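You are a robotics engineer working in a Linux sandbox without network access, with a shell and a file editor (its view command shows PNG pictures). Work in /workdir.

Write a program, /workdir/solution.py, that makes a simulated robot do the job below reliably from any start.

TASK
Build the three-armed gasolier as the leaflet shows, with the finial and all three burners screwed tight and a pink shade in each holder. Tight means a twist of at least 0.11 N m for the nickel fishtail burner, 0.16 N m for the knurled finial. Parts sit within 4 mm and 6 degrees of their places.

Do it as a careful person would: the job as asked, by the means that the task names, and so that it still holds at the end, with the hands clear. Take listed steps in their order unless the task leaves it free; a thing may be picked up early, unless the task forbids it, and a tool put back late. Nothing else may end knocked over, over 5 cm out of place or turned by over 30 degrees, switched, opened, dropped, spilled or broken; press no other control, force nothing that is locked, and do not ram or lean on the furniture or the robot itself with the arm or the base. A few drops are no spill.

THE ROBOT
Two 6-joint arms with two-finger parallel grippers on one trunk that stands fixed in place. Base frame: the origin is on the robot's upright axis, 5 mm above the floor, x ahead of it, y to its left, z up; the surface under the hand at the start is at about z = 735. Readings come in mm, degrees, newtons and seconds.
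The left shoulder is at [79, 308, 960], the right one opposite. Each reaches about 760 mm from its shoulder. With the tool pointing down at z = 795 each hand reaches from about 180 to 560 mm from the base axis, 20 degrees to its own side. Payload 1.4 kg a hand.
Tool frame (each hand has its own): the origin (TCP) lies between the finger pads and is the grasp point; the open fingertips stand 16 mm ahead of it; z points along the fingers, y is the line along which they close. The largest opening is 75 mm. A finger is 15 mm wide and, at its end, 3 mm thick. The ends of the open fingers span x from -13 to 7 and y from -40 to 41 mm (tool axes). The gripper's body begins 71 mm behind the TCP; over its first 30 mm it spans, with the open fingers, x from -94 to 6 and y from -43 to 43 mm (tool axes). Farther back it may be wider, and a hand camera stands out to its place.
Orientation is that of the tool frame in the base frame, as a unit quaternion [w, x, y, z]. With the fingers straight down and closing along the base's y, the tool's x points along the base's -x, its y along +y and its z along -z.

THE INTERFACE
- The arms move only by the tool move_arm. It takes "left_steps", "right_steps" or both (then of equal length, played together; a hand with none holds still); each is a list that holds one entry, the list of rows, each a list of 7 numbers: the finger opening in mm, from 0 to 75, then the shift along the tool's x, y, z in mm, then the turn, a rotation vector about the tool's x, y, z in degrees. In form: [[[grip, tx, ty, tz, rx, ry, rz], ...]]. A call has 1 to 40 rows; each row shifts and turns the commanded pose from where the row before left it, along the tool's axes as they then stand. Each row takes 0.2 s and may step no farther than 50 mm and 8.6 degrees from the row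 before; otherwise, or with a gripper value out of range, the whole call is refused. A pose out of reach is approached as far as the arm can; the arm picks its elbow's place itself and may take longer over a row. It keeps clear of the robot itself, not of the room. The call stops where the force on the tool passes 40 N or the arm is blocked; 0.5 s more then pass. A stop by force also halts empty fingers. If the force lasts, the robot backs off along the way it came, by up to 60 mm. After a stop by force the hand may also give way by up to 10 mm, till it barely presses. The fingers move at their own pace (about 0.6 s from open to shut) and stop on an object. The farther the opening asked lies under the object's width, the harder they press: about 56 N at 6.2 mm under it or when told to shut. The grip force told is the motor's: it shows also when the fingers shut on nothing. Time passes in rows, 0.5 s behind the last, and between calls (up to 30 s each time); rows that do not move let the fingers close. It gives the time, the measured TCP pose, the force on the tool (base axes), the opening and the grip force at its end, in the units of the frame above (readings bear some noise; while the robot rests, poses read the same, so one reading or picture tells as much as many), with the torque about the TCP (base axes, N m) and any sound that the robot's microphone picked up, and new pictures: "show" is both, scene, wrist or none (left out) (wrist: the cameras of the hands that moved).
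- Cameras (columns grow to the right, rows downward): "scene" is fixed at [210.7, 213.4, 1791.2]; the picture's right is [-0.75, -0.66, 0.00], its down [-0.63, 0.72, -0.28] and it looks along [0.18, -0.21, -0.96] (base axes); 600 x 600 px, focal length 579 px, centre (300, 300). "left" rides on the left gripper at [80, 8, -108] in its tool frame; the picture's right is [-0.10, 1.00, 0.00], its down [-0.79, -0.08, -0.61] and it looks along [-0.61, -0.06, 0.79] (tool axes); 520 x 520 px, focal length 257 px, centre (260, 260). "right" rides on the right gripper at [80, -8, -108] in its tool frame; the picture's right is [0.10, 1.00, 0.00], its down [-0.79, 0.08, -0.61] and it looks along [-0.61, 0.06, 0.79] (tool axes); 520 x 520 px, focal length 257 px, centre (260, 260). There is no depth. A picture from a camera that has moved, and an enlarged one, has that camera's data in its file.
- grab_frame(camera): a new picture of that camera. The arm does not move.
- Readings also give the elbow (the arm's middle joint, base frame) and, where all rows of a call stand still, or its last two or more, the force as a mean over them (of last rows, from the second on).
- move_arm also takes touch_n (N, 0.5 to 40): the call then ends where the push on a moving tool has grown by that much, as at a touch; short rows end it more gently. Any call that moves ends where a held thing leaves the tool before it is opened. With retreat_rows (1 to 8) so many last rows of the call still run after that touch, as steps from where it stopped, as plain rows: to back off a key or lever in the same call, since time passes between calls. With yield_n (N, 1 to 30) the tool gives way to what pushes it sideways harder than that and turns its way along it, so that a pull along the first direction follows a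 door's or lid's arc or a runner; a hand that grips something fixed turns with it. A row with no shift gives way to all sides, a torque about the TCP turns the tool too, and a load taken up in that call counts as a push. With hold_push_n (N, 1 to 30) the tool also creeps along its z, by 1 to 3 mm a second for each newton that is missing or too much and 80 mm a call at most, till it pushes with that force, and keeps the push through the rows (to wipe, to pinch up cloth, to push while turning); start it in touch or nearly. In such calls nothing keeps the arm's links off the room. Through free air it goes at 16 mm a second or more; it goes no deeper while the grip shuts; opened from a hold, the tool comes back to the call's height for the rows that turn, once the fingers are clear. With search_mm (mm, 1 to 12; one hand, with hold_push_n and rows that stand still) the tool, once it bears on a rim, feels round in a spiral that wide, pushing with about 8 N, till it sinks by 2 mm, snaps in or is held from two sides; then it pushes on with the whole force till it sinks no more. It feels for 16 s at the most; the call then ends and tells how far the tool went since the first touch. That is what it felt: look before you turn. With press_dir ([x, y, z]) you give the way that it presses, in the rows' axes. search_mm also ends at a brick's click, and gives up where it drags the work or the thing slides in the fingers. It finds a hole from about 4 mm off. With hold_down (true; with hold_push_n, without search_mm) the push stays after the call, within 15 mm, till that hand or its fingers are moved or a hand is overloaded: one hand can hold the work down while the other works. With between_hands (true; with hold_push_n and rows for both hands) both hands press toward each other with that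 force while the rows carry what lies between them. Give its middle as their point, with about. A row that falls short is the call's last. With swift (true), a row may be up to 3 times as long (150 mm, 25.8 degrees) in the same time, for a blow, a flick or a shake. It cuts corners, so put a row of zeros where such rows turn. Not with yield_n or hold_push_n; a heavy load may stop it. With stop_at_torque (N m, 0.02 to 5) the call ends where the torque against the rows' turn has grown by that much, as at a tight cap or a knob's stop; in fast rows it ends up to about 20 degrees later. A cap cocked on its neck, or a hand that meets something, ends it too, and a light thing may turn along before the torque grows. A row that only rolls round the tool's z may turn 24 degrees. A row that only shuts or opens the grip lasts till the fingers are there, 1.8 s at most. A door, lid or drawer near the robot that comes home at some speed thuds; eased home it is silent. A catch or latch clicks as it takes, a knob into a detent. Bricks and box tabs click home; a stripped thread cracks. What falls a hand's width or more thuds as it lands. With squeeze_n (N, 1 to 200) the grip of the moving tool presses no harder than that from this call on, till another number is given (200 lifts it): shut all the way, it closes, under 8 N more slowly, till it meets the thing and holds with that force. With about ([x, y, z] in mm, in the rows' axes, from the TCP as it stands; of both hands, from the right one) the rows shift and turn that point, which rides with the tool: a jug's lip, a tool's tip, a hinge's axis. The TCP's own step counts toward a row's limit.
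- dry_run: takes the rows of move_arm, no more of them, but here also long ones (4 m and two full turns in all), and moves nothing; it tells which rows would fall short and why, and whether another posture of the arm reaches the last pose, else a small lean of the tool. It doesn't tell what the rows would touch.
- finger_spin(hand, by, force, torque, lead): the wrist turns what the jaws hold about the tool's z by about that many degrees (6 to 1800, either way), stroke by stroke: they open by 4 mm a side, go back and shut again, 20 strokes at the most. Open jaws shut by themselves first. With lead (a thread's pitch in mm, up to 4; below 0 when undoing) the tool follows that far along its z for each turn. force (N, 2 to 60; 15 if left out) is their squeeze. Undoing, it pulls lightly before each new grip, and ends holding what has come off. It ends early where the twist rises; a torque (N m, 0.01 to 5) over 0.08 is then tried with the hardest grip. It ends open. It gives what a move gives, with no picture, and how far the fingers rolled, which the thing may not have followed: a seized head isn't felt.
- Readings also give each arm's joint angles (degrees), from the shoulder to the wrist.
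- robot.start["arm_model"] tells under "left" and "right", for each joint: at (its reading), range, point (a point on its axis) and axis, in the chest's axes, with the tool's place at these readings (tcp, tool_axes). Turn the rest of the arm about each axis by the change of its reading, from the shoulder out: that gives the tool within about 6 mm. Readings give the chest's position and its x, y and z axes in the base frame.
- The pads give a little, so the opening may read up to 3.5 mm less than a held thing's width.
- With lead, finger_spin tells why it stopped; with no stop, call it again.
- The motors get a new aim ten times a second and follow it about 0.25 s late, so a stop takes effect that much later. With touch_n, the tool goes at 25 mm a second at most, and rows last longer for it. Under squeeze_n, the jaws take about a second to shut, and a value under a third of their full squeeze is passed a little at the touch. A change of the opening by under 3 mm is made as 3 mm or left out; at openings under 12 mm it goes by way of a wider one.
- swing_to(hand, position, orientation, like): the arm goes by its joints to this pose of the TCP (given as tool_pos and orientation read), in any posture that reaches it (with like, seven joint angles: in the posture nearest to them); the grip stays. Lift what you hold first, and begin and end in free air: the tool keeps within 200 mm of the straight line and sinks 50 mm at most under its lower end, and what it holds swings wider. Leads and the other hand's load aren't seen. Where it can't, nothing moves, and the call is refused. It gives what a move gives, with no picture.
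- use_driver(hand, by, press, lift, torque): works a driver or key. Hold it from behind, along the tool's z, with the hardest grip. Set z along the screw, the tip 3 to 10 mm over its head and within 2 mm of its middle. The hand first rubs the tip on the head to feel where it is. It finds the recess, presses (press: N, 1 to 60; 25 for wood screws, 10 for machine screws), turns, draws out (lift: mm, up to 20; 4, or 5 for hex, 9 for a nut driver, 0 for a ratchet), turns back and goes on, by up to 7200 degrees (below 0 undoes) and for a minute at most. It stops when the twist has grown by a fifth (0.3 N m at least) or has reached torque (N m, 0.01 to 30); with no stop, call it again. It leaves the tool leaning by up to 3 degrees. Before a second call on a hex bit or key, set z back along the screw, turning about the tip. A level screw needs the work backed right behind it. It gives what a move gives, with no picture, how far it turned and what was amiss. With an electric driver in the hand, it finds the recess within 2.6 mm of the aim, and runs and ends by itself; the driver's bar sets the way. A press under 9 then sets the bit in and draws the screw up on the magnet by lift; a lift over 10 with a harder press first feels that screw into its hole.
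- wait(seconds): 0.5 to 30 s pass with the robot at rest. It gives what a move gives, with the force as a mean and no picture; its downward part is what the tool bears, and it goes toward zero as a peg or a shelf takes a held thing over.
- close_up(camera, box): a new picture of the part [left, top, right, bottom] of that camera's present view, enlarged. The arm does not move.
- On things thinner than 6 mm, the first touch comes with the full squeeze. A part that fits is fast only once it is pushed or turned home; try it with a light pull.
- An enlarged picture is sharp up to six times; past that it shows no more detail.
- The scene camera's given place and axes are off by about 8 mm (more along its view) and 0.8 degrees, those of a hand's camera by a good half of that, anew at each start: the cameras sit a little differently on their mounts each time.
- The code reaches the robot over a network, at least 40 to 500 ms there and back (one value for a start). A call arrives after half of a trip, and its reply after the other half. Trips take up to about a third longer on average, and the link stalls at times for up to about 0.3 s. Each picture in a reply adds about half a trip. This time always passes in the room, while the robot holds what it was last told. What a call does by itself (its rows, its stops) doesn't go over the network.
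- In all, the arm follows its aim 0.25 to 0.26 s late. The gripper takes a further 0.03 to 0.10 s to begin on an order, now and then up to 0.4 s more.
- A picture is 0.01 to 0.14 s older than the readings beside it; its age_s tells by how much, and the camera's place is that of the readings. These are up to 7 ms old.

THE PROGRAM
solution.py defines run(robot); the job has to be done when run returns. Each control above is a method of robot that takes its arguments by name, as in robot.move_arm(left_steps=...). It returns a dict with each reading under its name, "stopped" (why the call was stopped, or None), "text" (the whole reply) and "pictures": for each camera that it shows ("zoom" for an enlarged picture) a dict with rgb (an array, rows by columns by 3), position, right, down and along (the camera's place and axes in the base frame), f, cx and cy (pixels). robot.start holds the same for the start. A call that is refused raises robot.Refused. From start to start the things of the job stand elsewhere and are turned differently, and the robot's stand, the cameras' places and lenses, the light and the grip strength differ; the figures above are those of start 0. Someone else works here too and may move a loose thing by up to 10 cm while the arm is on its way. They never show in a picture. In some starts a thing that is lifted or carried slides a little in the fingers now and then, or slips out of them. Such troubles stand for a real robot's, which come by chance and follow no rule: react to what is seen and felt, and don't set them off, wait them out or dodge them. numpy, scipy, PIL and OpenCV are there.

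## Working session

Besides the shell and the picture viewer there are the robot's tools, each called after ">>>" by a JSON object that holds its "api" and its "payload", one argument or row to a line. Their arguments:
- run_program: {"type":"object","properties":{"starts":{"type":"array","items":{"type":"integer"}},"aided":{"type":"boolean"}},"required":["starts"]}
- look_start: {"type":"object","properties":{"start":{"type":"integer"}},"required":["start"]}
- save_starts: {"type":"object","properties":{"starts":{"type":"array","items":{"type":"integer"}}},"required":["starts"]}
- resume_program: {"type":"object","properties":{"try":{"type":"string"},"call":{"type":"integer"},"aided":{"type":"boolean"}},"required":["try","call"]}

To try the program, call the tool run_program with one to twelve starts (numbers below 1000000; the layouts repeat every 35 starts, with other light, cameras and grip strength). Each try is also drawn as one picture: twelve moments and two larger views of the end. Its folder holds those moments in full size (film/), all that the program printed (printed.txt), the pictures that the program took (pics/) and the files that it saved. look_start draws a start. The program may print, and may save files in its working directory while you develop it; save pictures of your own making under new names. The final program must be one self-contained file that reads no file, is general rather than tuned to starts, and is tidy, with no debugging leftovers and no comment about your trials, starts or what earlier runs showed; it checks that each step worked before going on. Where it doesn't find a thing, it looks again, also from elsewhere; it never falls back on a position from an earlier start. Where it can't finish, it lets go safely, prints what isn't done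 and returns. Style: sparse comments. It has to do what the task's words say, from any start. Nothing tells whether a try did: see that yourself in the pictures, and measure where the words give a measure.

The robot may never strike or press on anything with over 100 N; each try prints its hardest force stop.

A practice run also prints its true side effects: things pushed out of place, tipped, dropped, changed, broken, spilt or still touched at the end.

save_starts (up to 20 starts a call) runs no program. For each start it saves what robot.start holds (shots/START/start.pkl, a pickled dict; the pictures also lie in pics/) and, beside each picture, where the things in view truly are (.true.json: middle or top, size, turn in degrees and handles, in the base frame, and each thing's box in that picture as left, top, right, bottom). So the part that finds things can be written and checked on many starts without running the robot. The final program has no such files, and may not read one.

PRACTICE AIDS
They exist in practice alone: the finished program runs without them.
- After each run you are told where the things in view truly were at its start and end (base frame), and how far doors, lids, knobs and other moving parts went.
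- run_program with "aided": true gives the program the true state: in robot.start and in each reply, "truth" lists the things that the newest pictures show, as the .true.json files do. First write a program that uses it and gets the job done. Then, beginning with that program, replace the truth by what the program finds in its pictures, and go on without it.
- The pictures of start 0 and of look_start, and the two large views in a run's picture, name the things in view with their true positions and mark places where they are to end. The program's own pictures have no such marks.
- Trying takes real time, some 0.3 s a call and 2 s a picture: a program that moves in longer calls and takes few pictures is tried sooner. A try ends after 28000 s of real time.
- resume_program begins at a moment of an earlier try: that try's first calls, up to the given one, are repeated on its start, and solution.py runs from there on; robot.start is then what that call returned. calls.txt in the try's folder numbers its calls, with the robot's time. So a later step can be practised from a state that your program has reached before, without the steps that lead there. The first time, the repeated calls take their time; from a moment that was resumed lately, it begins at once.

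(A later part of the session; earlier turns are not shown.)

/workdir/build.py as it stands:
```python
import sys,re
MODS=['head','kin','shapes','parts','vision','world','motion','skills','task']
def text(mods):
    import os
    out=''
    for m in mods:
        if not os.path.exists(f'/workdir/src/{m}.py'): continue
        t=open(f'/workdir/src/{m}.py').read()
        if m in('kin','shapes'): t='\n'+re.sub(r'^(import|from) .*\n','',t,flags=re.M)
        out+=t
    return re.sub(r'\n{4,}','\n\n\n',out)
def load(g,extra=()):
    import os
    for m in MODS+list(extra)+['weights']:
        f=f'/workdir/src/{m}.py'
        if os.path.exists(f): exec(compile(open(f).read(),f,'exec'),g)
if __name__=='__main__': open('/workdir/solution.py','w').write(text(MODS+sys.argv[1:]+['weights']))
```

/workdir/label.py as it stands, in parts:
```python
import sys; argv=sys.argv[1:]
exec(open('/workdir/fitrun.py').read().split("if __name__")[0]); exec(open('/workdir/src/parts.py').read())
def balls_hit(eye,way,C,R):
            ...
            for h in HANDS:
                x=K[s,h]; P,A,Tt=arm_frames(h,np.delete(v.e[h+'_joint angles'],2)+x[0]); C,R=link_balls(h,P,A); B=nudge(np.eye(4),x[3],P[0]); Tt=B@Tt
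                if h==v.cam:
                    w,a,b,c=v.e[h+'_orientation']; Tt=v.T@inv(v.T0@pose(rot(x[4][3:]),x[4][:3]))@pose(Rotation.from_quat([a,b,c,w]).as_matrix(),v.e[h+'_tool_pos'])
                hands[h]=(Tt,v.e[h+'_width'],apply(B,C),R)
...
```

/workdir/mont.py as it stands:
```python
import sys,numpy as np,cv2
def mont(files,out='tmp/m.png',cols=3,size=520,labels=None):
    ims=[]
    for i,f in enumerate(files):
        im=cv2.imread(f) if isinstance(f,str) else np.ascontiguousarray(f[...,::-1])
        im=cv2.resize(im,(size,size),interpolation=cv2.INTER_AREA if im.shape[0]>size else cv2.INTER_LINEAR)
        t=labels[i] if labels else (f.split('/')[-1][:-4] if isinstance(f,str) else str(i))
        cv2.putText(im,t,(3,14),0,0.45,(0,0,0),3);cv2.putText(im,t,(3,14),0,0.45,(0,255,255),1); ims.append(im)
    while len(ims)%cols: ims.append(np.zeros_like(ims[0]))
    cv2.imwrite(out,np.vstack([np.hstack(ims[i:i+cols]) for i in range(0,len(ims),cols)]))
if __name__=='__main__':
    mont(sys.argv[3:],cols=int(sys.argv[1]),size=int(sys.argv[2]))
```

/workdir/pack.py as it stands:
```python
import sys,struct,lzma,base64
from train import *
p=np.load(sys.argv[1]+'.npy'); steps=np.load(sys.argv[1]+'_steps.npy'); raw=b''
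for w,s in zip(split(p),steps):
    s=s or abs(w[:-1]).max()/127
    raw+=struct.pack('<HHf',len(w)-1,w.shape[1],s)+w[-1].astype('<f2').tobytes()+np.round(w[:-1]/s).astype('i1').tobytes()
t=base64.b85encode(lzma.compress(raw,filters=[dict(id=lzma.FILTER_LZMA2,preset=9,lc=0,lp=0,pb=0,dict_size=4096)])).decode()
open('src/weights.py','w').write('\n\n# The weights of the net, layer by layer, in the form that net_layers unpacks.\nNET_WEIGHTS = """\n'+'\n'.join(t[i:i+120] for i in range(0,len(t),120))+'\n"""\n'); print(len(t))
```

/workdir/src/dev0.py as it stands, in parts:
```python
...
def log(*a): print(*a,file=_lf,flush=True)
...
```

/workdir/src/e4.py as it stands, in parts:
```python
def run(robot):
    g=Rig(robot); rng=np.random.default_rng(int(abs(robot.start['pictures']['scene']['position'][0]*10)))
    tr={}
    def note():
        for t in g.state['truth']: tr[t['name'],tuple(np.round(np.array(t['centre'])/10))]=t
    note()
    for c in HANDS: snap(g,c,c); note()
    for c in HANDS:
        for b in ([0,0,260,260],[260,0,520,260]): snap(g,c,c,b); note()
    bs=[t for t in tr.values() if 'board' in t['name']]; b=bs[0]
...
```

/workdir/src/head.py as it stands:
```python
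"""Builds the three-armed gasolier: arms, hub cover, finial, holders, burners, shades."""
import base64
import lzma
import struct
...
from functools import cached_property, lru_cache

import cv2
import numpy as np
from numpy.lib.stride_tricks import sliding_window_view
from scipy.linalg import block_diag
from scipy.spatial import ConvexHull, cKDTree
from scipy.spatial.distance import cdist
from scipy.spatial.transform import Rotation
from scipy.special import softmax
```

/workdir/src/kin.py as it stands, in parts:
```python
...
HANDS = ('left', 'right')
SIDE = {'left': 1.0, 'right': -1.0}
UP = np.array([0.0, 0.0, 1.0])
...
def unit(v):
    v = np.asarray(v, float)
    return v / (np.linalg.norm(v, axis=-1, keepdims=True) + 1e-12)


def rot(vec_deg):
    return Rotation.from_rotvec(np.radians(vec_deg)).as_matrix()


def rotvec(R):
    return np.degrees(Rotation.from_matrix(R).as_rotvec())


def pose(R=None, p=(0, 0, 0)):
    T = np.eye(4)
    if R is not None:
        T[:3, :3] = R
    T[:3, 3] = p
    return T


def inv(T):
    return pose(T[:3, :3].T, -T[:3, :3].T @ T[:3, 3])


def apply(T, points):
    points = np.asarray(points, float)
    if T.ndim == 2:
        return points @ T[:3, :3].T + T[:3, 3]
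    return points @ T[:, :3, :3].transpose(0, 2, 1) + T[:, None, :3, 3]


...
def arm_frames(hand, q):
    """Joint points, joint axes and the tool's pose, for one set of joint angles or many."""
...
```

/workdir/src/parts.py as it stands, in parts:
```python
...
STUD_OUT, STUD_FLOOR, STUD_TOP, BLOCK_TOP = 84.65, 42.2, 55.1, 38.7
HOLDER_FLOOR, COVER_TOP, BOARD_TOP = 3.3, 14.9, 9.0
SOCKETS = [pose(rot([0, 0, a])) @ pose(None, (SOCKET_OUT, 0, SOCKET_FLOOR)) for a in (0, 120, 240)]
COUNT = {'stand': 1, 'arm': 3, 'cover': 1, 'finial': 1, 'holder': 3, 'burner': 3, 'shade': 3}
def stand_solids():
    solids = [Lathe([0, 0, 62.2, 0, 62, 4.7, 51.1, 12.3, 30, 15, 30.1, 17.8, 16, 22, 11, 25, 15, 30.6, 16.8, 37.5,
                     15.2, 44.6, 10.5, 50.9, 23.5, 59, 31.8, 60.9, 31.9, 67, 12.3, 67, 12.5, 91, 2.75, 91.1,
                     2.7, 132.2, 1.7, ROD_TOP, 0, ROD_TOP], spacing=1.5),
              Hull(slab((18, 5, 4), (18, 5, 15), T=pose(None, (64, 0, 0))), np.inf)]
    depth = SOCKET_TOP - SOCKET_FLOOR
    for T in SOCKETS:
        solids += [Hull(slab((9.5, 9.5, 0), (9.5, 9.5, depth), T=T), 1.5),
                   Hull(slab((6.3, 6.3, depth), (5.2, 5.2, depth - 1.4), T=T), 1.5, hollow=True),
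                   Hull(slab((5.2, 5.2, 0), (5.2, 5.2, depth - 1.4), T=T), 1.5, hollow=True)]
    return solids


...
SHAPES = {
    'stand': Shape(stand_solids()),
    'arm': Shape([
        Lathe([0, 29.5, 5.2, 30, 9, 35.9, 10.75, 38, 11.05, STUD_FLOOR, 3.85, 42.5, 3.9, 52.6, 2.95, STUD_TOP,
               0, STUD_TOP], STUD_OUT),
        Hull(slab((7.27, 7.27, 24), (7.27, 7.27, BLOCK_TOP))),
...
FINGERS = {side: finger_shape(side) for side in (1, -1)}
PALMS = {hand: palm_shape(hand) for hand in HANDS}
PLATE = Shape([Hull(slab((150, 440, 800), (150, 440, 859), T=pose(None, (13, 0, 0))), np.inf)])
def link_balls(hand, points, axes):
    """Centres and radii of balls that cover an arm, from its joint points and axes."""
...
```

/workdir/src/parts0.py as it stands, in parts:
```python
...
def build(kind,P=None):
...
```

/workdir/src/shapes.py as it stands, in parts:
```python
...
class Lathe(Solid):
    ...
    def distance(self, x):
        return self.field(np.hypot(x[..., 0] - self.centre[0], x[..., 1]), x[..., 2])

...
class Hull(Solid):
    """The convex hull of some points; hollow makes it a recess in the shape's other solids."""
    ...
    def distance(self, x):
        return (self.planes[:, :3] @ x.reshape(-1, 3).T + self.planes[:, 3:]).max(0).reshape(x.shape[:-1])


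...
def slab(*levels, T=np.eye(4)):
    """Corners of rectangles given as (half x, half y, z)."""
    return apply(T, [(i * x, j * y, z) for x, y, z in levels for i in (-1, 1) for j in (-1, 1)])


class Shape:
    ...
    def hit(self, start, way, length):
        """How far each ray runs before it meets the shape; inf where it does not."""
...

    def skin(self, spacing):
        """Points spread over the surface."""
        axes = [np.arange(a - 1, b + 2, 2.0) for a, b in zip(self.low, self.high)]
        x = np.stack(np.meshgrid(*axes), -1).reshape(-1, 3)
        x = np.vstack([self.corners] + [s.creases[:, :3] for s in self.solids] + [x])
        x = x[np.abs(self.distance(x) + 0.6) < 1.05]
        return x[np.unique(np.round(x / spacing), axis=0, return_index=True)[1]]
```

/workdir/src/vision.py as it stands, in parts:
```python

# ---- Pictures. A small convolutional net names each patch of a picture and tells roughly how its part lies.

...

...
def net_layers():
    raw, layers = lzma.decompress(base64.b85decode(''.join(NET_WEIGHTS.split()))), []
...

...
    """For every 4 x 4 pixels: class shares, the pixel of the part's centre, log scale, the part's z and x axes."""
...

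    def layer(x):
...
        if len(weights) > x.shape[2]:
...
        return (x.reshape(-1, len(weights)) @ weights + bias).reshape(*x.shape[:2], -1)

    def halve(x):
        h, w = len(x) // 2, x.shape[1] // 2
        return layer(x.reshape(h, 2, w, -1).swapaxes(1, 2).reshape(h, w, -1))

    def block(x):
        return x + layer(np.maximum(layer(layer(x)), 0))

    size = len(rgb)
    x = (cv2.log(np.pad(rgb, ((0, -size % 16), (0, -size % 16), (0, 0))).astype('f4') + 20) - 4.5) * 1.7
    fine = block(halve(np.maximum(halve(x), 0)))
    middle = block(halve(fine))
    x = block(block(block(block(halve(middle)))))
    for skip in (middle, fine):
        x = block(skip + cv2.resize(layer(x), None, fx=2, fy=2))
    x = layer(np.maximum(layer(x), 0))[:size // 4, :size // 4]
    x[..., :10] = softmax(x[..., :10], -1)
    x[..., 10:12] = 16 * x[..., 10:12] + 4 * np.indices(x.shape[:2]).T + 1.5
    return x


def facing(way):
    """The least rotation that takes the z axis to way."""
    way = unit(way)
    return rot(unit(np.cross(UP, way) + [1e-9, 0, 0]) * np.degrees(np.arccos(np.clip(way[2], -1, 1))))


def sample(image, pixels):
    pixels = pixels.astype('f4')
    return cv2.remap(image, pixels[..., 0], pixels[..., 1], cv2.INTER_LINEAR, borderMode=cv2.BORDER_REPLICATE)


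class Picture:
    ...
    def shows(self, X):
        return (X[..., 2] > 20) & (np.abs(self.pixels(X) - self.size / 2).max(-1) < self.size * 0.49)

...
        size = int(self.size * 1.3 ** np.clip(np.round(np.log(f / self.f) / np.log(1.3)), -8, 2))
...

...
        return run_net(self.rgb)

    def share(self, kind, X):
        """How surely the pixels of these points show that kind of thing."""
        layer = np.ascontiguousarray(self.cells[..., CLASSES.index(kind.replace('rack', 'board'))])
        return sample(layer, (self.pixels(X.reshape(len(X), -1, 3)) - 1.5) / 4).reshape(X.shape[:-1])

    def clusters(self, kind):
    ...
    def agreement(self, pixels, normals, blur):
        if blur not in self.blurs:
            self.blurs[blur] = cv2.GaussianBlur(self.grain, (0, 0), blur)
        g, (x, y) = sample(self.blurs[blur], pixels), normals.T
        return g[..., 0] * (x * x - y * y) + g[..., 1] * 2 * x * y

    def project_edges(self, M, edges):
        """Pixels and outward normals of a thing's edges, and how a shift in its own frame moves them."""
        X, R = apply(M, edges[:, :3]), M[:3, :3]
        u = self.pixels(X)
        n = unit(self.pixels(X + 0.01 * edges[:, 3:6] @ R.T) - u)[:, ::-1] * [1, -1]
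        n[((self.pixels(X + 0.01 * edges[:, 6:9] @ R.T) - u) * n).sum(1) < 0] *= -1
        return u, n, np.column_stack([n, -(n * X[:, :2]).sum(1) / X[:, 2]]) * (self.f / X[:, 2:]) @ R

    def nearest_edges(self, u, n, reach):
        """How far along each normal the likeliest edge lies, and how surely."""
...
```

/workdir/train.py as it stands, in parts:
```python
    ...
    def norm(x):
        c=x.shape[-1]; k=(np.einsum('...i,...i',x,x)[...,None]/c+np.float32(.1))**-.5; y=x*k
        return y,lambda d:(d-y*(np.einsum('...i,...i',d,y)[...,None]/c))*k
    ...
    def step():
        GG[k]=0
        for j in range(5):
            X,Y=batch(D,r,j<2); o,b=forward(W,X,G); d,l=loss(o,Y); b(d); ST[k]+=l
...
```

```bash
cd /workdir && python - <<'EOF'
s=open('src/vision.py').read()
a=s.index("# ---- Pictures"); b=s.index("@lru_cache(None)\ndef net_layers")
s=s[:a]+'''# ---- Pictures. A small convolutional net tells which pixels show which part; edges then give its pose.

CLASSES = ('none', 'stand', 'arm', 'holder', 'cover', 'burner', 'finial', 'shade', 'board', 'leaflet')
NET_SCALE = 1.3  # pixels to the mm at which the net sees best


'''+s[b:]
a=s.index("def run_net"); b=s.index("def sample(")
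s=s[:a]+'''def run_net(rgb):
    """For every 4 x 4 pixels: the share of each class, then how far up and how far out on its part it lies."""
    layers = iter(net_layers())

    def convolve(x):
        weights, bias = next(layers)
        x = sliding_window_view(np.pad(x, ((1, 1), (1, 1), (0, 0))), (3, 3, x.shape[2]))
        return np.maximum(x.reshape(-1, len(weights)) @ weights + bias, 0).reshape(*x.shape[:2], -1)

    def quarters(x):
        return [x[i::2, j::2] for i in (0, 1) for j in (0, 1)]

    def normed(x):
        return x / np.sqrt((x * x).mean(-1, keepdims=True) + 0.1)

    size, levels = len(rgb), []
    x = (cv2.log(np.pad(rgb, ((0, -size % 32), (0, -size % 32), (0, 0))).astype('f4') + 20) - 4.5) * 1.7
    x = convolve(np.dstack(quarters(x)))
    for depth in (2, 2, 2, 1):
        x = normed(np.max(quarters(x), 0))
        for _ in range(depth):
            x = convolve(x)
        levels.append(x)
    for level in levels[2::-1]:
        x = convolve(normed(level + cv2.resize(x, None, fx=2, fy=2)))
    weights, bias = next(layers)
    x = x[:size // 4, :size // 4] @ weights + bias
    return np.dstack([softmax(x[..., :-2], -1), x[..., -2:]])


def part_coordinates(kind, x):
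    shape = SHAPES[kind]
    out = (x[..., 0] + 7.3) / 103 if kind == 'arm' else np.hypot(x[..., 0], x[..., 1]) / shape.high[0]
    return 2 * np.stack([x[..., 2] / shape.high[2], out], -1) - 1


def turning(a, b):
    """The least rotation that takes direction a to direction b."""
    axis = np.cross(a, b) + [1e-9, 0, 0]
    return rot(unit(axis * 1e6) * np.degrees(np.arctan2(np.linalg.norm(axis), np.dot(a, b))))


'''+s[b:]
a=s.index("    def at(self"); b=s.index("    @cached_property\n    def logs")
s=s[:a]+'''    def rays(self, pixels):
        return unit(np.insert(pixels - self.centre, 2, self.f, -1))

    def at(self, f):
        """This picture, resized to about that focal length."""
        size = int(self.size * 1.5 ** np.clip(np.round(np.log(f / self.f) / np.log(1.5)), -5, 1))
        if size != self.size and size not in self.levels:
            k = size / self.size
            rgb = cv2.resize(self.rgb, (size, size), interpolation=cv2.INTER_AREA if k < 1 else cv2.INTER_LINEAR)
            self.levels[size] = Picture(rgb, self.f * k, (self.centre + 0.5) * k - 0.5)
        return self.levels.get(size, self)

    @cached_property
    def cells(self):
        return np.ascontiguousarray(run_net(self.rgb).transpose(2, 0, 1))

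    def mask(self, kind):
        return self.cells[CLASSES.index(kind.replace('rack', 'board'))]

    def read(self, cells, X):
        return sample(cells, (self.pixels(X.reshape(len(X), -1, 3)) - 1.5) / 4).reshape(X.shape[:-1])

'''+s[b:]
open('src/vision.py','w').write(s)
s=open('src/parts.py').read()
s=s.replace(""", spacing=1.5),
              Hull(slab((18, 5, 4), (18, 5, 15), T=pose(None, (64, 0, 0))), np.inf)]""",", spacing=1.5)]")
s=s.replace("    'arm': Shape([\n","    'nipple': Shape([Hull(slab((18, 5, 4), (18, 5, 15), T=pose(None, (64, 0, 0))), np.inf)]),\n    'arm': Shape([\n")
open('src/parts.py','w').write(s)
s=open('src/vision.py').read()
s=s.replace("""    out = (x[..., 0] + 7.3) / 103 if kind == 'arm' else np.hypot(x[..., 0], x[..., 1]) / shape.high[0]
""","""    width = SHAPES['nipple' if kind == 'stand' else kind].high[0]
    out = (x[..., 0] - shape.low[0]) / (width - shape.low[0]) if kind == 'arm' else np.hypot(*x.T[:2]).T / width
""")
open('src/vision.py','w').write(s)
s=open('src/shapes.py').read()
s=s.replace("    def skin(self, spacing):","    @lru_cache(None)\n    def skin(self, spacing):").replace("import cv2\n","import cv2\nfrom functools import lru_cache\n")
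open('src/shapes.py','w').write(s)
EOF
cat > src/world.py <<'EOF'


# ---- One Kalman filter holds the errors of the arms and cameras together with the poses of all things.

JOINT_OFFSET, JOINT_OFFSET_SD = (0, 0.35, 0.1, 0.6, 0, 0), (0.3, 0.5, 0.5, 3, 1.8, 2.4)
JOINT_FLEX = np.array([0, 0.045, 0, 0.43, 0.76, 0])  # degrees to the N m
JOINT_LASH = np.array([0.15, 0.04, 0.01, 0.015, 0.05, 0.045])
JOINT_WANDER = np.array([0.09, 0.06, 0.06, 0.12, 0.12, 0.12])
FIXTURES = ('board', 'rack', 'leaflet')
AREAS = {'stand': 10000, 'arm': 1300, 'holder': 1700, 'cover': 2100, 'burner': 520, 'finial': 520, 'shade': 3600}

Fit = namedtuple('Fit', 'T weight rest edges share')


def about(centre, step):
    """A shift, and a turn about centre."""
    R = rot(step[3:])
    return pose(R, centre - R @ centre + step[:3])


def step_to(centre, T):
    return np.r_[apply(T, centre) - centre, rotvec(T[:3, :3])]


def twists(points, axes):
    return np.hstack([np.radians(np.cross(points, axes)), axes]).T


class Node:
    """A frame that rides on its parent. Its errors are counted in its own axes, about its centre."""

    def __init__(self, local, parent=None, centre=(0, 0, 0)):
        self.local, self.parent, self.centre = local, parent, np.array(centre, float)

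    @property
    def T(self):
        return self.parent.T @ self.local if self.parent else self.local

    @property
    def place(self):
        return apply(self.T, self.centre)

    def twists(self):
        R = self.T[:3, :3]
        return np.hstack([np.vstack([R, 0 * R]), twists(self.place, R.T)])

    def correct(self, step):
        self.local = self.local @ about(self.centre, step)


class Thing(Node):
    def __init__(self, kind, local, parent=None):
        super().__init__(local, parent, SHAPES[kind].middle * [kind == 'arm', 0, 1])
        self.kind, self.shape = kind, SHAPES[kind]
        self.belief = self.best_scale = 0.0
        self.seen = self.missed = -1
        self.searches, self.settled = 0, False


class Hand(Node):
    """The true tool frame, from the motors' readings and the errors of the joints."""

    def __init__(self, name):
        foot = np.array([60, 300 * SIDE[name], 960])
        super().__init__(None, Node(about(foot, np.array([0, 0, 0, 0, -0.86, 0])), centre=foot))
        self.name, self.q, self.width = name, None, 75.0
        self.offset, self.wander, self.lash = np.array(JOINT_OFFSET, float), np.zeros(6), np.zeros(6)

    def error(self, q):
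        points, axes, T = arm_frames(self.name, q)
        masses = [(1.2, points[1:3].mean(0), 1), (1.0, points[2:4].mean(0), 2), (0.45, points[4], 3),
                  (0.9, apply(T, [-44, 0, -90]), 5)]
        torque = sum(kg * 9.81e-3 * (np.cross(UP, at - points) * axes).sum(1) * (np.arange(6) <= last)
                     for kg, at, last in masses)
        return self.offset + self.wander + JOINT_FLEX * torque

    def correct(self, step):
        self.offset, self.wander = self.offset + step[:6], self.wander + step[6:]
        self.joints = self.q + self.error(self.q) + self.lash
        self.points, self.axes, self.local = arm_frames(self.name, self.joints)

    def twists(self):
        base = self.parent.T
        return np.tile(twists(apply(base, self.points), self.axes @ base[:3, :3].T), 2)

    def solids(self, T=None, width=None):
        T, width = self.T if T is None else T, self.width if width is None else width
        return [(PALMS[self.name], T)] + [(FINGERS[s], T @ pose(None, (0, s * width / 2, 0))) for s in (1, -1)]

    def balls(self):
        centres, radii = link_balls(self.name, self.points, self.axes)
        return apply(self.parent.T, centres), radii


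@lru_cache(None)
def rest_turns(kind):
    """The ways in which a part can lie on a level top."""
    if kind == 'arm':
        return [rot(v) for v in ([0, 3, 0], [0, -28, 0], [80, 0, 0], [-80, 0, 0])]
    tilts = {'stand': [0], 'finial': [0, 90, 113], 'burner': [0, 88], 'shade': [0, 76, 89, 180]}.get(kind, [0, 180])
    return [rot([0, tilt, 0]) for tilt in tilts]


class World:
    def __init__(self):
        self.slots, self.P = {}, np.zeros((0, 0))
        self.things, self.cameras, self.looks = [], {}, 0
        self.hands = {name: Hand(name) for name in HANDS}
        for hand in self.hands.values():
            self.add(hand.parent, (12, 3, 3, 0.2, 0.4, 0.2))
            self.add(hand, np.r_[JOINT_OFFSET_SD, JOINT_WANDER])
        self.table = self.add(Node(pose(None, (0, 0, 740))), (0, 0, 8, 0, 0, 0))
        self.nipple_votes = np.zeros(3)

    def add(self, node, sd):
        self.slots[node] = len(self.P) + np.arange(len(sd))
        self.P = block_diag(self.P, np.diag(np.square(sd)))
        if isinstance(node, Thing):
            self.things.append(node)
        return node

    def remove(self, thing):
        gone = self.slots.pop(thing)
        self.things.remove(thing)
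        self.P = np.delete(np.delete(self.P, gone, 0), gone, 1)
        self.slots = {node: at - 6 * (at > gone[0]) for node, at in self.slots.items()}

    def all(self, *kinds):
        return [t for t in self.things if t.kind in kinds]

    def one(self, kind):
        return next(iter(self.all(kind)), None)

    def loose(self, *kinds):
        return [t for t in self.all(*(kinds or COUNT)) if t.parent is None and t.kind != 'stand']

    @property
    def level(self):
        return self.table.local[2, 3]

    def jacobian(self, node, against=None):
        """How the errors move a node against another one, or against the base, in the node's axes."""
        J = np.zeros((6, len(self.P)))
        for link, sign in ((node, 1), (against, -1)):
            while link:
                if link in self.slots:
                    J[:, self.slots[link]] += sign * link.twists()
                link = link.parent
        return np.linalg.solve(node.twists(), J)

    def covariance(self, node, against=None):
        J = self.jacobian(node, against)
        return J @ self.P @ J.T

    def update(self, H, misses, noise, gate=np.inf):
        S = H @ self.P @ H.T + noise
        if misses @ np.linalg.solve(S, misses) > gate:
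            return False
        gain = np.linalg.solve(S, H @ self.P).T
        self.P -= gain @ S @ gain.T
        self.P, step = (self.P + self.P.T) / 2, gain @ misses
        for node, at in self.slots.items():
            node.correct(step[at])
        return True

    def loosen(self, node, sd, axes=np.eye(3)):
        """The node may have moved by so much along and about these axes."""
        R = np.kron(np.eye(2), node.T[:3, :3].T @ axes)
        self.P[np.ix_(self.slots[node], self.slots[node])] += R @ np.diag(np.square(sd)) @ R.T

    def put(self, thing, parent, local, sd):
        """Forgets where a thing was."""
        at = self.slots[thing]
        self.P[at] = self.P[:, at] = 0
        self.P[at, at] = np.square(sd)
        thing.parent, thing.local, thing.settled = parent, local, False

    def attach(self, thing, parent):
        A = np.eye(len(self.P))
        A[self.slots[thing]] = self.jacobian(thing, parent)
        self.P = A @ self.P @ A.T
        thing.local, thing.parent, thing.settled = inv(parent.T) @ thing.T if parent else thing.T, parent, False

    def read(self, reply):
        for name, hand in self.hands.items():
            q = np.delete(reply[name + '_joint angles'], 2)
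            points, axes, T = arm_frames(name, q)
            J = twists(points - T[:3, 3], axes)[:3]
            q = q + J.T @ np.linalg.solve(J @ J.T + 4 * np.eye(3), reply[name + '_tool_pos'] - T[:3, 3])
            if hand.q is not None:
                hand.lash = np.clip(hand.lash - (q - hand.q), -JOINT_LASH, JOINT_LASH)
                self.stir(hand, np.abs(q - hand.q))
            hand.q, hand.width = q, reply[name + '_width']
            hand.correct(np.zeros(12))

    def stir(self, hand, moved):
        """A move leaves the joints a little differently than they read."""
        kept, at = np.exp(-moved.max() / 25 - np.clip(moved - 0.05, 0, 0.25)), self.slots[hand][6:]
        self.P[at] *= kept[:, None]
        self.P[:, at] *= kept
        self.P[at, at] += (1 - kept ** 2) * JOINT_WANDER ** 2
        hand.wander = hand.wander * kept

    def view(self, name, data, reply):
        if name not in self.cameras:
            axes = Rotation.from_matrix(np.column_stack([data[k] for k in ('right', 'down', 'along')]))
            T, hand = pose(axes.as_matrix(), data['position']), self.hands.get(name)
            if hand:
                T = inv(arm_frames(name, hand.q)[2]) @ T
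            self.cameras[name] = self.add(Node(T, hand), (3, 3, 4.5, 0.3, 0.3, 0.3) if hand else (6, 6, 10, 0.6, 0.6, 0.6))
        self.looks += 1
        return View(self, self.cameras[name], Picture(data['rgb'], data['f'], (data['cx'] - 0.5, data['cy'] - 0.5)))

    def in_sight(self, eye, points, things, hands=None):
        """Whether nothing of these things and of the robot lies between each point and the eye."""
        length, way = np.linalg.norm(eye - points, axis=1), unit(eye - points)
        clear, solids = np.ones(len(points), bool), [(PLATE, np.eye(4))] + [(t.shape, t.T) for t in things]
        for hand in self.hands.values() if hands is None else hands:
            solids += hand.solids()
            centres, radii = hand.balls()
            reach = np.clip(way @ (eye - centres).T, 0, length[:, None])
            clear &= (np.linalg.norm(eye - way[:, None] * reach[..., None] - centres, axis=2) > radii).all(1)
        for shape, T in solids:
            near = clear & (np.linalg.norm(np.cross(way, apply(T, shape.middle) - eye), axis=1) < shape.radius)
            if near.any():
                clear[near] = np.isinf(shape.hit(apply(inv(T), points[near]), way[near] @ T[:3, :3], length[near]))
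        return clear

    def ground(self, points, margin=0.0):
        """The height of the table or board under each point, with the boards taken wider by margin."""
        height = np.full(points.shape[:-1], self.level)
        for board in self.all('board', 'rack'):
            x = np.abs(apply(inv(board.T), points)[..., :2])
            height[(x < board.shape.high[:2] + margin).all(-1)] = self.level + BOARD_TOP
        return height

    def rest_on(self, thing, height, sd):
        """Its lowest point lies so high above the table."""
        T = thing.T
        low = thing.shape.corners[(thing.shape.corners @ T[2, :3]).argmin()]
        H = np.r_[T[2, :3], 0, 0, 0] @ self.jacobian(thing, self.table)
        return self.update(H[None], np.array([self.level + height - apply(T, low)[2]]), np.eye(1) * sd ** 2, 16)

    def settle(self, thing):
        """Once a part is seen to lie clear of the boards' edges, it is known to rest level."""
        C, corners = self.covariance(thing, self.table), apply(thing.T, thing.shape.corners)
        low = corners[corners[:, 2] < corners[:, 2].min() + BOARD_TOP + 2]
        height = 0.0 if thing.kind == 'stand' else self.ground(low, 4).max() - self.level
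        up = thing.T[2, :3]
        way = unit(np.r_[up[:2] + 1e-9, 0])
        miss = min((np.degrees(np.arccos(R[2, 2]) - np.arccos(np.clip(up[2], -1, 1))) for R in rest_turns(thing.kind)),
                   key=abs)
        axes = np.array([np.cross(way, UP), way])[:2 if abs(up[2]) > 0.9 else 1]
        if thing.kind != 'stand':
            crowded = any(t.shape.distance(apply(inv(t.T), corners[corners[:, 2] > low[:, 2].min() + 3])).min() < 2
                          for t in self.things if t is not thing)
            if (crowded or self.ground(low, -4).min() - self.level < height or thing.kind == 'arm'
                    or np.trace(axes @ C[3:, 3:] @ axes.T) > 6 or abs(miss) > 4):
                return
        if self.update(axes @ self.jacobian(thing)[3:], np.r_[miss, 0][:len(axes)],
                       np.eye(len(axes)) * (0.1 if thing.kind == 'stand' else 0.5 if len(axes) > 1 else 1.5) ** 2, 12):
            thing.settled = self.rest_on(thing, height, 0.4)

    def at_work(self, points):
        """Whether points lie over the part of the table where the job's things can be."""
        x, y, _ = apply(inv(self.one('board').T), points).T
        return (x > -215) & (x < 400) & (y > -330) & (y < 780) & (points[..., 0] < 900)

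    def find_boards(self, views):
        """Matches the two parts boards, side by side, against what the views show on the table's plane."""
        grid = np.stack(np.meshgrid(np.arange(-100, 1000, 8), np.arange(-800, 900, 8), self.level + BOARD_TOP), -1)
        grid, shown = grid[:, :, 0], []
        for view in views:
            X, picture = apply(inv(view.camera.T), grid), view.picture
            shown.append(picture.read(picture.mask('board'), X) * picture.shows(X))
        shown, best = np.max(shown, 0).astype('f4'), (0.35, None)
        around = grid[:141, :137] - grid[70, 68]
        for yaw in range(-60, 61, 2):
            x = np.abs(around @ rot([0, 0, yaw]))
            pair = np.clip(np.minimum(145 - x[..., 0], 135 - np.abs(x[..., 1] - BOARDS_APART / 2)) / 16, 0, 1)
            match = cv2.filter2D(shown, -1, pair / pair.sum(), borderType=cv2.BORDER_CONSTANT)
            if match.max() > best[0]:
                best = match.max(), pose(rot([0, 0, yaw]), grid.reshape(-1, 3)[match.argmax()] - BOARD_TOP * UP)
        if best[1] is not None:
            for kind, x, y, sd in (('board', 0, -1, 15), ('rack', 0, 1, 15), ('leaflet', 210, 0, 25)):
                local = inv(self.table.T) @ best[1] @ pose(None, (x, y * BOARDS_APART / 2, 0))
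                self.add(Thing(kind, local, self.table), (sd, sd, 0.2, 0.05, 0.05, sd / 5))
        return best[1] is not None


class View:
    """One picture, with the camera that took it."""

    def __init__(self, world, camera, picture):
        self.world, self.camera, self.picture = world, camera, picture

    def depth(self, thing):
        return max(apply(inv(self.camera.T), thing.place)[2], 300 if thing.kind in FIXTURES else 80)

    def unhidden(self, points, things):
        shown = self.picture.shows(apply(inv(self.camera.T), points))
        shown[shown] = self.world.in_sight(self.camera.place, points[shown], things)
        return shown

    def edges(self, thing, others, most):
        edges = thing.shape.edges(apply(inv(thing.T), self.camera.place))
        edges = edges[self.picture.shows(apply(inv(self.camera.T) @ thing.T, edges[:, :3]))]
        edges = edges[::len(edges) // most + 1]
        return edges[self.unhidden(apply(thing.T, edges[:, :3] + 0.45 * edges[:, 6:9]), others + [thing])]

    def share(self, thing, others):
        """How much of a thing is in view, and how much of that looks like it."""
        points = apply(thing.T, thing.shape.skin(thing.shape.radius / 4))
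        points = points[self.unhidden(points, others)]
        if not len(points):
            return 0.0, 0.0
        level = self.picture.at(NET_SCALE * self.depth(thing))
        return (len(points) / len(thing.shape.skin(thing.shape.radius / 4)),
                level.read(level.mask(thing.kind), apply(inv(self.camera.T), points)).mean())

    def align(self, thing, edges, C):
        """Searches among the poses that C allows for the one whose outline suits the picture best."""
        M, depth, rng = inv(self.camera.T) @ thing.T, self.depth(thing), np.random.default_rng(0)
        picture, level = self.picture.at(min(self.picture.f, 2 * depth)), self.picture.at(NET_SCALE * depth)
        _, n, G = picture.project_edges(M, edges)
        lever, outline = edges[:, :3] - thing.centre, edges[:, 9] > 0
        J, stiffness = np.hstack([G, np.radians(np.cross(lever, G))]), np.linalg.inv(C)
        mean, spread = np.zeros(6), 1.7 * C
        for _ in range(9):
            pixels = np.sqrt(((J @ spread) * J).sum(1).mean())
            if pixels < 0.8:
                break
            blur = 1.2 * 2 ** np.clip(np.round(np.log2(pixels / 2.4)), 0, 4)
            steps = mean + rng.normal(size=(200, 6)) @ np.linalg.cholesky(spread).T
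            X = apply(M, lever @ rot(-steps[:, 3:]) + thing.centre + steps[:, None, :3])
            score = picture.agreement(picture.pixels(X), n, blur).mean(1) if blur < 6 else 0
            if thing.kind != 'finger':
                mask = cv2.GaussianBlur(level.mask(thing.kind), (0, 0), blur * level.f / picture.f / 4)
                X = X[:, outline]
                out = np.insert(n[outline], 2, 0, 1) * X[..., 2:] * (blur / picture.f + 2 / level.f)
                score = score + 0.5 * (level.read(mask, X - out) - level.read(mask, X + out)).mean(1)
            best = steps[np.argsort(0.002 * ((steps @ stiffness) * steps).sum(1) - score)[:22]]
            mean, spread = best.mean(0), 0.2 * spread + 0.8 * (best - mean).T @ (best - mean) / len(best)
        return mean

    def fit(self, thing, C, others):
        """Fits a thing's edges to the picture, from where it is thought to be with covariance C."""
        start, depth, C = thing.T, self.depth(thing), C + 0.01 * np.eye(6)
        trial, picture = copy(thing), self.picture.at(min(self.picture.f, 3.2 * depth))
        trial.local, trial.parent = start, None
        edges = self.edges(trial, others, 300)
        if edges[:, 9].sum() < 12:
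            return None
        trial.correct(self.align(trial, edges, C))
        for reach in (4, 3, 2.2, 1.6, 1.4):
            if reach in (4, 2.2):
                edges = self.edges(trial, others, 700)
            if edges[:, 9].sum() < 12:
                return None
            u, n, G = picture.project_edges(inv(self.camera.T) @ trial.T, edges)
            misses, sure = picture.nearest_edges(u, n, reach)
            length = np.linalg.norm(np.diff(u, axis=0), axis=1)
            weight = np.sqrt(sure * min(0.5, np.median(length) / 8))
            J = np.hstack([G, np.radians(np.cross(edges[:, :3] - thing.centre, G))]) * weight[:, None]
            T, moved = trial.T, step_to(thing.centre, inv(start) @ trial.T)
            trial.correct(np.linalg.solve(C @ J.T @ J + np.eye(6), C @ J.T @ (weight * misses) - moved))
        Q, L = np.linalg.qr(J)
        return Fit(T, L, Q.T @ (weight * misses), np.average(sure * (np.abs(misses) < 1.2), weights=0.3 + edges[:, 9]),
                   self.share(trial, others)[1] if thing.kind in COUNT else 1.0)

    def use(self, thing, fit, gate=30):
        """Feeds a fit to the filter, allowing for faults of the part's model."""
        depth, size = self.depth(thing), min(0.6 * thing.shape.radius, 80)
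        way, fault = unit(apply(inv(thing.T), self.camera.place) - thing.centre), 0.1 + 0.15 * depth / self.picture.f
        fault *= 2 if thing.kind not in COUNT else 1
        floor = fault ** 2 * block_diag(np.eye(3) + np.outer(way, way) * (0.6 * depth / size) ** 2,
                                        np.eye(3) * np.degrees(1 / size) ** 2)
        misses = fit.rest + fit.weight @ step_to(thing.centre, inv(thing.T) @ fit.T)
        noise = (np.eye(6) + fit.weight @ floor @ fit.weight.T) * max(1, 0.36 / max(fit.edges, 0.1)) ** 4
        return self.world.update(fit.weight @ self.world.jacobian(thing, self.camera), misses, noise, gate)

    def rate(self, kind, poses, others, slide):
        """How well the silhouette of each pose covers the net's mask, after sliding it by up to so many mm."""
        shape, eye = SHAPES[kind], inv(self.camera.T)
        middle = apply(eye @ poses[0], shape.middle)
        level, across = self.picture.at(NET_SCALE * middle[2]), turning(UP, unit(middle)).T[:2]
        square = lambda n: (np.indices((n, n)).reshape(2, -1).T / (n - 1) * 2 - 1) @ across
        grid, slides = middle + 1.1 * shape.radius * square(36 if kind == 'arm' else 22), slide * square(11)
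        back = np.linalg.inv(eye @ poses)
        ways, starts = unit(grid) @ back[:, :3, :3].transpose(0, 2, 1), np.repeat(back[:, None, :3, 3], len(grid), 1)
        far = shape.hit(starts.reshape(-1, 3), ways.reshape(-1, 3), np.inf).reshape(len(poses), -1, 1)
        met = np.isfinite(far)
        model = part_coordinates(kind, starts + ways * np.where(met, far, 0)) * met
        X = grid + slides[:, None]
        wide = middle + (1.1 * shape.radius + slide) * square(30)
        free = self.unhidden(apply(self.camera.T, wide), others)[cKDTree(wide).query(X)[1]]
        share = level.read(level.mask(kind), X) * free
        told = np.stack([level.read(cells, X) for cells in level.cells[-2:]], -1)
        gain = 2 * share - 0.9 * free - 0.1 - 0.5 * share * (told ** 2).sum(2)
        score = (met[..., 0] @ gain.T - 0.5 * (model ** 2).sum(2) @ share.T
                 + model.reshape(len(poses), -1) @ (told * share[..., None]).reshape(len(slides), -1).T)
        area = AREAS[kind] / np.sum((grid[1] - grid[0]) ** 2)
        return score.max(1) / area, slides[score.argmax(1)] @ self.camera.T[:3, :3].T

    def merit(self, kind, fit, others):
        return fit.edges + 0.5 * self.rate(kind, fit.T[None], others, 0)[0][0]

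    def search(self, kind, way, others, slide):
        """The best fit for a part that lies somehow on the table along that ray, with its merit."""
        shape, eye, world, poses = SHAPES[kind], self.camera.place, self.world, []
        for R in rest_turns(kind):
            height = R[2] @ shape.middle - (shape.corners @ R[2]).min()
            at = lambda z: eye + way * (z + height - eye[2]) / way[2]
            place = at(world.level if kind == 'stand' else world.ground(at(world.level + 5)[None])[0])
            yaws = range(0, 120, 15) if kind == 'stand' else range(0, 360, 10) if kind == 'arm' else range(0, 360, 20)
            for yaw in yaws[:1 if abs(R[2, 2]) > 0.9999 and kind != 'stand' else None]:
                poses.append(pose(rot([0, 0, yaw]) @ R, place) @ pose(None, -shape.middle))
        poses, found, tried = np.array(poses), [(0.0, None)], []
        scores, slides = self.rate(kind, poses, others, slide)
        for i in np.argsort(-scores):
            T = pose(None, slides[i]) @ poses[i]
            if scores[i] < max(0.08, 0.6 * scores.max()) or len(tried) > 3:
                break
            if kind != 'stand':
                if any(np.abs((T - other)[:3, :3] * [kind == 'arm', 0, 1]).max() < 0.6 for other in tried):
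                    continue
                tried.append(T)
            R, tilt = np.kron(np.eye(2), T[:3, :3]), 1.5 if kind == 'stand' else 9
            C = block_diag(6 * np.eye(3) + 30 * np.outer(way, way) / way[2] ** 2, np.diag([tilt, tilt, 7]) ** 2)
            fit = self.fit(Thing(kind, T), R.T @ C @ R, others)
            if fit and fit.share > 0.45:
                found.append((self.merit(kind, fit, others), fit))
        return max(found, key=lambda pair: pair[0])

    def adopt(self, thing, fit):
        """Takes a fit as a fresh start for a thing."""
        world = self.world
        if thing.kind == 'stand':
            turn = max(SOCKETS, key=lambda S: fit.T[:3, :3] @ S[:3, 0] @ thing.T[:3, 0])[:3, :3]
            fit = fit._replace(T=fit.T @ pose(turn), weight=fit.weight @ np.kron(np.eye(2), turn))
        world.put(thing, None, fit.T, (30, 30, 30, 10, 10, 10 * (thing.kind in ('arm', 'stand'))))
        self.use(thing, fit, np.inf)
        under = world.ground(apply(thing.T, thing.shape.corners)) - world.level
        world.rest_on(thing, (under.min() + under.max()) / 2, 3 + under.std())
        thing.searches, thing.best_scale = 1, self.picture.f / self.depth(thing)

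    def track(self, thing):
        """Finds a known thing again. Tells whether it is there; None where the picture cannot say."""
        world, scale = self.world, self.picture.f / self.depth(thing)
        others, C = [t for t in world.things if t is not thing], world.covariance(thing, self.camera)
        if thing.kind in FIXTURES:
            fit = self.fit(thing, C, others)
            return bool(fit and fit.edges > 0.25 and self.use(thing, fit)) or None
        shown, share = self.share(thing, others)
        if shown < (0.1 if thing.kind == 'stand' else 0.25) or scale * thing.shape.radius < 11:
            return None
        fit = self.fit(thing, C, others)
        alike = bool(fit and fit.share > (0.25 if thing.parent else 0.45))
        poor = not alike or fit.edges < 0.25
        doubted = poor or thing.searches < 3 or scale > 1.3 * thing.best_scale
        if not thing.parent and shown > 0.6 and doubted and scale > min(1.0, 0.7 * thing.best_scale):
            merit, rival = self.search(thing.kind, unit(thing.place - self.camera.place), others, 12)
            thing.searches, thing.best_scale = thing.searches + 1, max(thing.best_scale, scale)
            if rival and rival.edges > 0.25 and merit > (self.merit(thing.kind, fit, others) + 0.07 if alike else 0):
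                self.adopt(thing, rival)
                return True
        if fit and (alike and fit.edges > 0.15 or fit.edges > 0.4):
            if self.use(thing, fit):
                return True
            if alike and fit.edges > 0.36 and shown > 0.5:
                world.loosen(thing, (2, 2, 1, 3, 3, 3 * (thing.kind in ('arm', 'stand'))), thing.T[:3, :3])
                thing.settled = False
                return self.use(thing, fit) or None
        return False if shown > 0.5 and share < 0.3 and not alike else None

    def discover(self, kind):
        """Explains patches of a kind's mask that no known thing covers, by new or moved parts."""
        world, eye, R = self.world, self.camera.place, self.camera.T[:3, :3]
        dip = max(0.3, -(R @ self.picture.rays(np.full(2, self.picture.size / 2)))[2])
        level = self.picture.at(NET_SCALE * (eye[2] - world.level) / dip)
        rows, columns = np.nonzero(level.mask(kind) > 0.5)
        ways = level.rays(4.0 * np.column_stack([columns, rows]) + 1.5) @ R.T
        far = (eye[2] - world.level - 12) / np.maximum(-ways[:, 2], 0.01)
        points, known = eye + ways * far[:, None], [t for t in world.things if t.parent or t.seen == world.looks]
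        left = np.zeros(level.mask(kind).shape, np.uint8)
        left[rows, columns] = 2 - (world.in_sight(eye, points, known) & world.at_work(points))
        left = ((left == 1) & (cv2.dilate(left, None) == 1)).astype(np.uint8)
        patches = (cv2.connectedComponents(cv2.dilate(left, None))[1] * left)[rows, columns]
        areas = np.bincount(patches, (4 * far / level.f) ** 2 * (ways @ R[:, 2]) ** 3 * (patches > 0), 1)
        for patch in np.argsort(-areas)[:4]:
            own = patches == patch
            if areas[patch] < 0.3 * AREAS[kind]:
                break
            way = unit(ways[own].mean(0))
            if self.picture.f / far[own].mean() / (way @ R[:, 2]) * SHAPES[kind].radius < 12 or way[2] > -0.2:
                continue
            slide = SHAPES[kind].radius * (0.3 if 0.7 < areas[patch] / AREAS[kind] < 1.4 else 0.6)
            merit, fit = self.search(kind, way, known, slide)
            if merit > 0.45 and fit.edges > 0.22:
                self.enter(kind, fit, merit)
                return True
        return False

    def enter(self, kind, fit, merit):
        world, thing = self.world, Thing(kind, fit.T)
        apart = lambda t: np.linalg.norm(t.place - thing.place)
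        unseen = [t for t in world.all(kind) if not t.parent and t.seen < world.looks
                  and (apart(t) < 25 or t.missed > t.seen and apart(t) < 150 or kind == 'stand')]
        thing = min(unseen, key=apart) if unseen else world.add(thing, np.zeros(6))
        self.adopt(thing, fit)
        thing.seen, thing.belief = world.looks, merit
        if kind == 'stand' and not unseen:
            world.things.append(Thing('nipple', np.eye(4), thing))

    def find_nipple(self):
        world, stand = self.world, self.world.one('stand')
        points = apply(stand.T, [72 * S[:3, 0] + 12 * UP for S in SOCKETS])
        level = self.picture.at(NET_SCALE * self.depth(stand))
        share = level.read(level.mask('stand'), apply(inv(self.camera.T), points))
        world.nipple_votes += (share - 0.15) * self.unhidden(points, world.all(*COUNT))
        world.one('nipple').local = pose(SOCKETS[world.nipple_votes.argmax()][:3, :3])

    def find_fingers(self):
        """The fingers' outlines tell how the camera sits on its hand."""
        hand = self.camera.parent
        for shape, T in hand.solids(np.eye(4))[1:]:
            finger = Node(T, hand, (-10, 0, -10))
            finger.kind, finger.shape = 'finger', shape
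            fit = self.fit(finger, self.world.covariance(finger, self.camera), [])
            if fit and fit.edges > 0.35:
                self.use(finger, fit._replace(weight=fit.weight / 4, rest=fit.rest / 4))

    def study(self):
        """Brings the world up to date with this picture."""
        world, order = self.world, FIXTURES + tuple(COUNT)
        for kind in order:
            for thing in world.all(kind):
                there = self.track(thing)
                if there:
                    thing.seen, thing.belief = world.looks, min(thing.belief + 0.5, 2.0)
                elif there is False:
                    thing.missed, thing.belief = world.looks, thing.belief - 1.1
            if kind == 'stand' and not any(t.seen > t.missed for t in world.all(kind)):
                self.discover(kind)
        for kind in tuple(COUNT)[1:]:
            for _ in range(COUNT[kind] - sum(bool(t.parent) or t.seen == world.looks for t in world.all(kind))):
                if not self.discover(kind):
                    break
        for thing in world.loose() + world.all('stand'):
            if thing.belief < 0 and thing.kind != 'stand':
                world.remove(thing)
            elif thing.seen == world.looks and not thing.settled and thing.searches > 1:
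                world.settle(thing)
        if world.one('stand') and world.one('stand').seen == world.looks:
            self.find_nipple()
EOF
sed -i 's/^from collections import namedtuple/from collections import namedtuple\nfrom copy import copy/; /cdist/d' src/head.py
sed -i 's/^HOLDER_FLOOR, COVER_TOP, BOARD_TOP = 3.3, 14.9, 9.0/HOLDER_FLOOR, COVER_TOP, BOARD_TOP, BOARDS_APART = 3.3, 14.9, 9.0, 571.0/' src/parts.py
cat > replay.py <<'EOF'
import os,sys,pickle,time; os.environ['OPENBLAS_NUM_THREADS']='1'
import build; build.load(globals()); np.set_printoptions(precision=1,suppress=True,linewidth=200); cv2.setNumThreads(0)
from mont import mont
def draw(view):
    im=(255*(view.picture.rgb/255)**.7).astype('u1'); W=view.world
    for t in W.things:
        e=view.edges(t,[o for o in W.things if o is not t],500)
        for u in view.picture.pixels(apply(inv(view.camera.T)@t.T,e[:,:3])): cv2.circle(im,tuple(np.round(u*16).astype(int)),10,(0,255,0) if t.seen==W.looks else (255,0,0) if t.missed==W.looks else (0,255,255),-1,cv2.LINE_AA,4)
    return im
def err(t,objs,A=np.eye(4)):
    T=A@t.T; d,To=min(((np.linalg.norm(apply(To,t.centre)-apply(T,t.centre)),To) for k,To in objs if k==t.kind),key=lambda x:x[0])
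    a=np.degrees(np.arccos(np.clip(T[:3,2]@To[:3,2],-1,1)))
    if t.kind in('arm','stand')+FIXTURES: a=min(np.linalg.norm(rotvec(T[:3,:3].T@To[:3,:3]@S[:3,:3])) for S in SOCKETS[:3 if t.kind=='stand' else 1])
    return d,a
if __name__=='__main__':
  N=int(sys.argv[1]); show=eval(os.environ.get('SHOW','[]')); ims=[]; ALL={}
  for run in sys.argv[2:]:
    L=pickle.load(open(run+'/log.pkl','rb')); F=pickle.load(open(run+'/fit.pkl','rb')); W=World(); W.read(L[0]); t0=time.process_time()
    load=lambda e:W.view(e['cam'],dict(list(e['pictures'].values())[0],rgb=cv2.imread(f"{run}/{e['file']}")[...,::-1].copy()),e)
    import glob; sp=dict(L[0]['pictures']['scene'],rgb=cv2.imread(sorted(glob.glob(run+'/pics/*scene.png'))[0])[...,::-1].copy())
    V=[W.view('scene',sp,L[0]),load(L[1]),load(L[2])]
    for v in V[1:]: v.find_fingers()
    print(run,W.find_boards(V)); V[0].study(); last=0; n=0; E=[]
    if 0 in show: ims.append(draw(V[0]))
    for e in L[1:N]:
        W.read(e)
        if e['call']=='move_arm': last=e['n']
        if 'file' not in e: continue
        v=load(e); v.study(); n+=1; c=F['cams'][('scene',0) if e['cam']=='scene' else (e['cam'],last)]
        if e['n'] in show: ims.append(draw(v))
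        if c[1]>.25 and e['cam']!='scene' and e['n']>15:
            for t in W.things:
                if t.seen==W.looks and t.kind in COUNT and v.depth(t)<300:
                    d,a=err(t,F['objs'],c[0]@inv(v.camera.T)); ALL.setdefault(t.kind,[]).append((d,a))
                    if d>4 or a>10: E.append((e['n'],t.kind,round(d),round(a)))
    print(' t/view %.2f'%((time.process_time()-t0)/n),'level %.1f'%(W.level-[T for k,T in F['objs'] if k=='stand'][0][2,3]),' '.join('%s %.0f/%.0f%s'%(t.kind[:3],*err(t,F['objs']),'' if t.belief>1.4 or t.parent else '?') for t in W.things if t.kind!='nipple'),E[:12],flush=True)
  for k,e in ALL.items(): print(k,len(e),np.median(e,0),np.percentile(e,90,0))
  if ims: mont(ims,cols=3,size=520)
EOF
sleep 500; cat tmp/train_a.txt; ls runs/012_start116/pics | head -5
```

```text
100 13 [109.65    0.775   0.867   0.891   0.916   1.04    0.899   0.893] [56.501  0.704  1.029  0.772  0.942  0.819  0.803  0.688]
2000 229 [29.73   0.569  0.833  0.661  0.519  0.627  0.745  0.572] [22.725  0.488  0.85   0.554  0.57   0.603  0.763  0.618]
4000 468 [20.754  0.487  0.792  0.548  0.422  0.59   0.711  0.553] [18.378  0.443  0.848  0.51   0.543  0.583  0.702  0.601]
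6000 710 [18.308  0.455  0.781  0.521  0.399  0.576  0.699  0.548] [17.204  0.415  0.787  0.495  0.521  0.607  0.721  0.588]
8000 959 [16.874  0.432  0.766  0.51   0.382  0.571  0.691  0.54 ] [16.823  0.419  0.769  0.503  0.491  0.579  0.716  0.582]
000_left.json
000_left.png
000_right.json
000_right.png
000_scene.json
```

```bash
cd /workdir && python pack.py nets/a && SHOW=[0,1,2,3,8,12] python replay.py 30 runs/012_start116
```

```text
78745
runs/012_start116 True
 t/view 0.21 level -1.4 boa 22/1 rac 15/1 lea 21/1 sta 21/3? fin 28/141? hol 21/9? sha 38/0? sha 54/175? []
```

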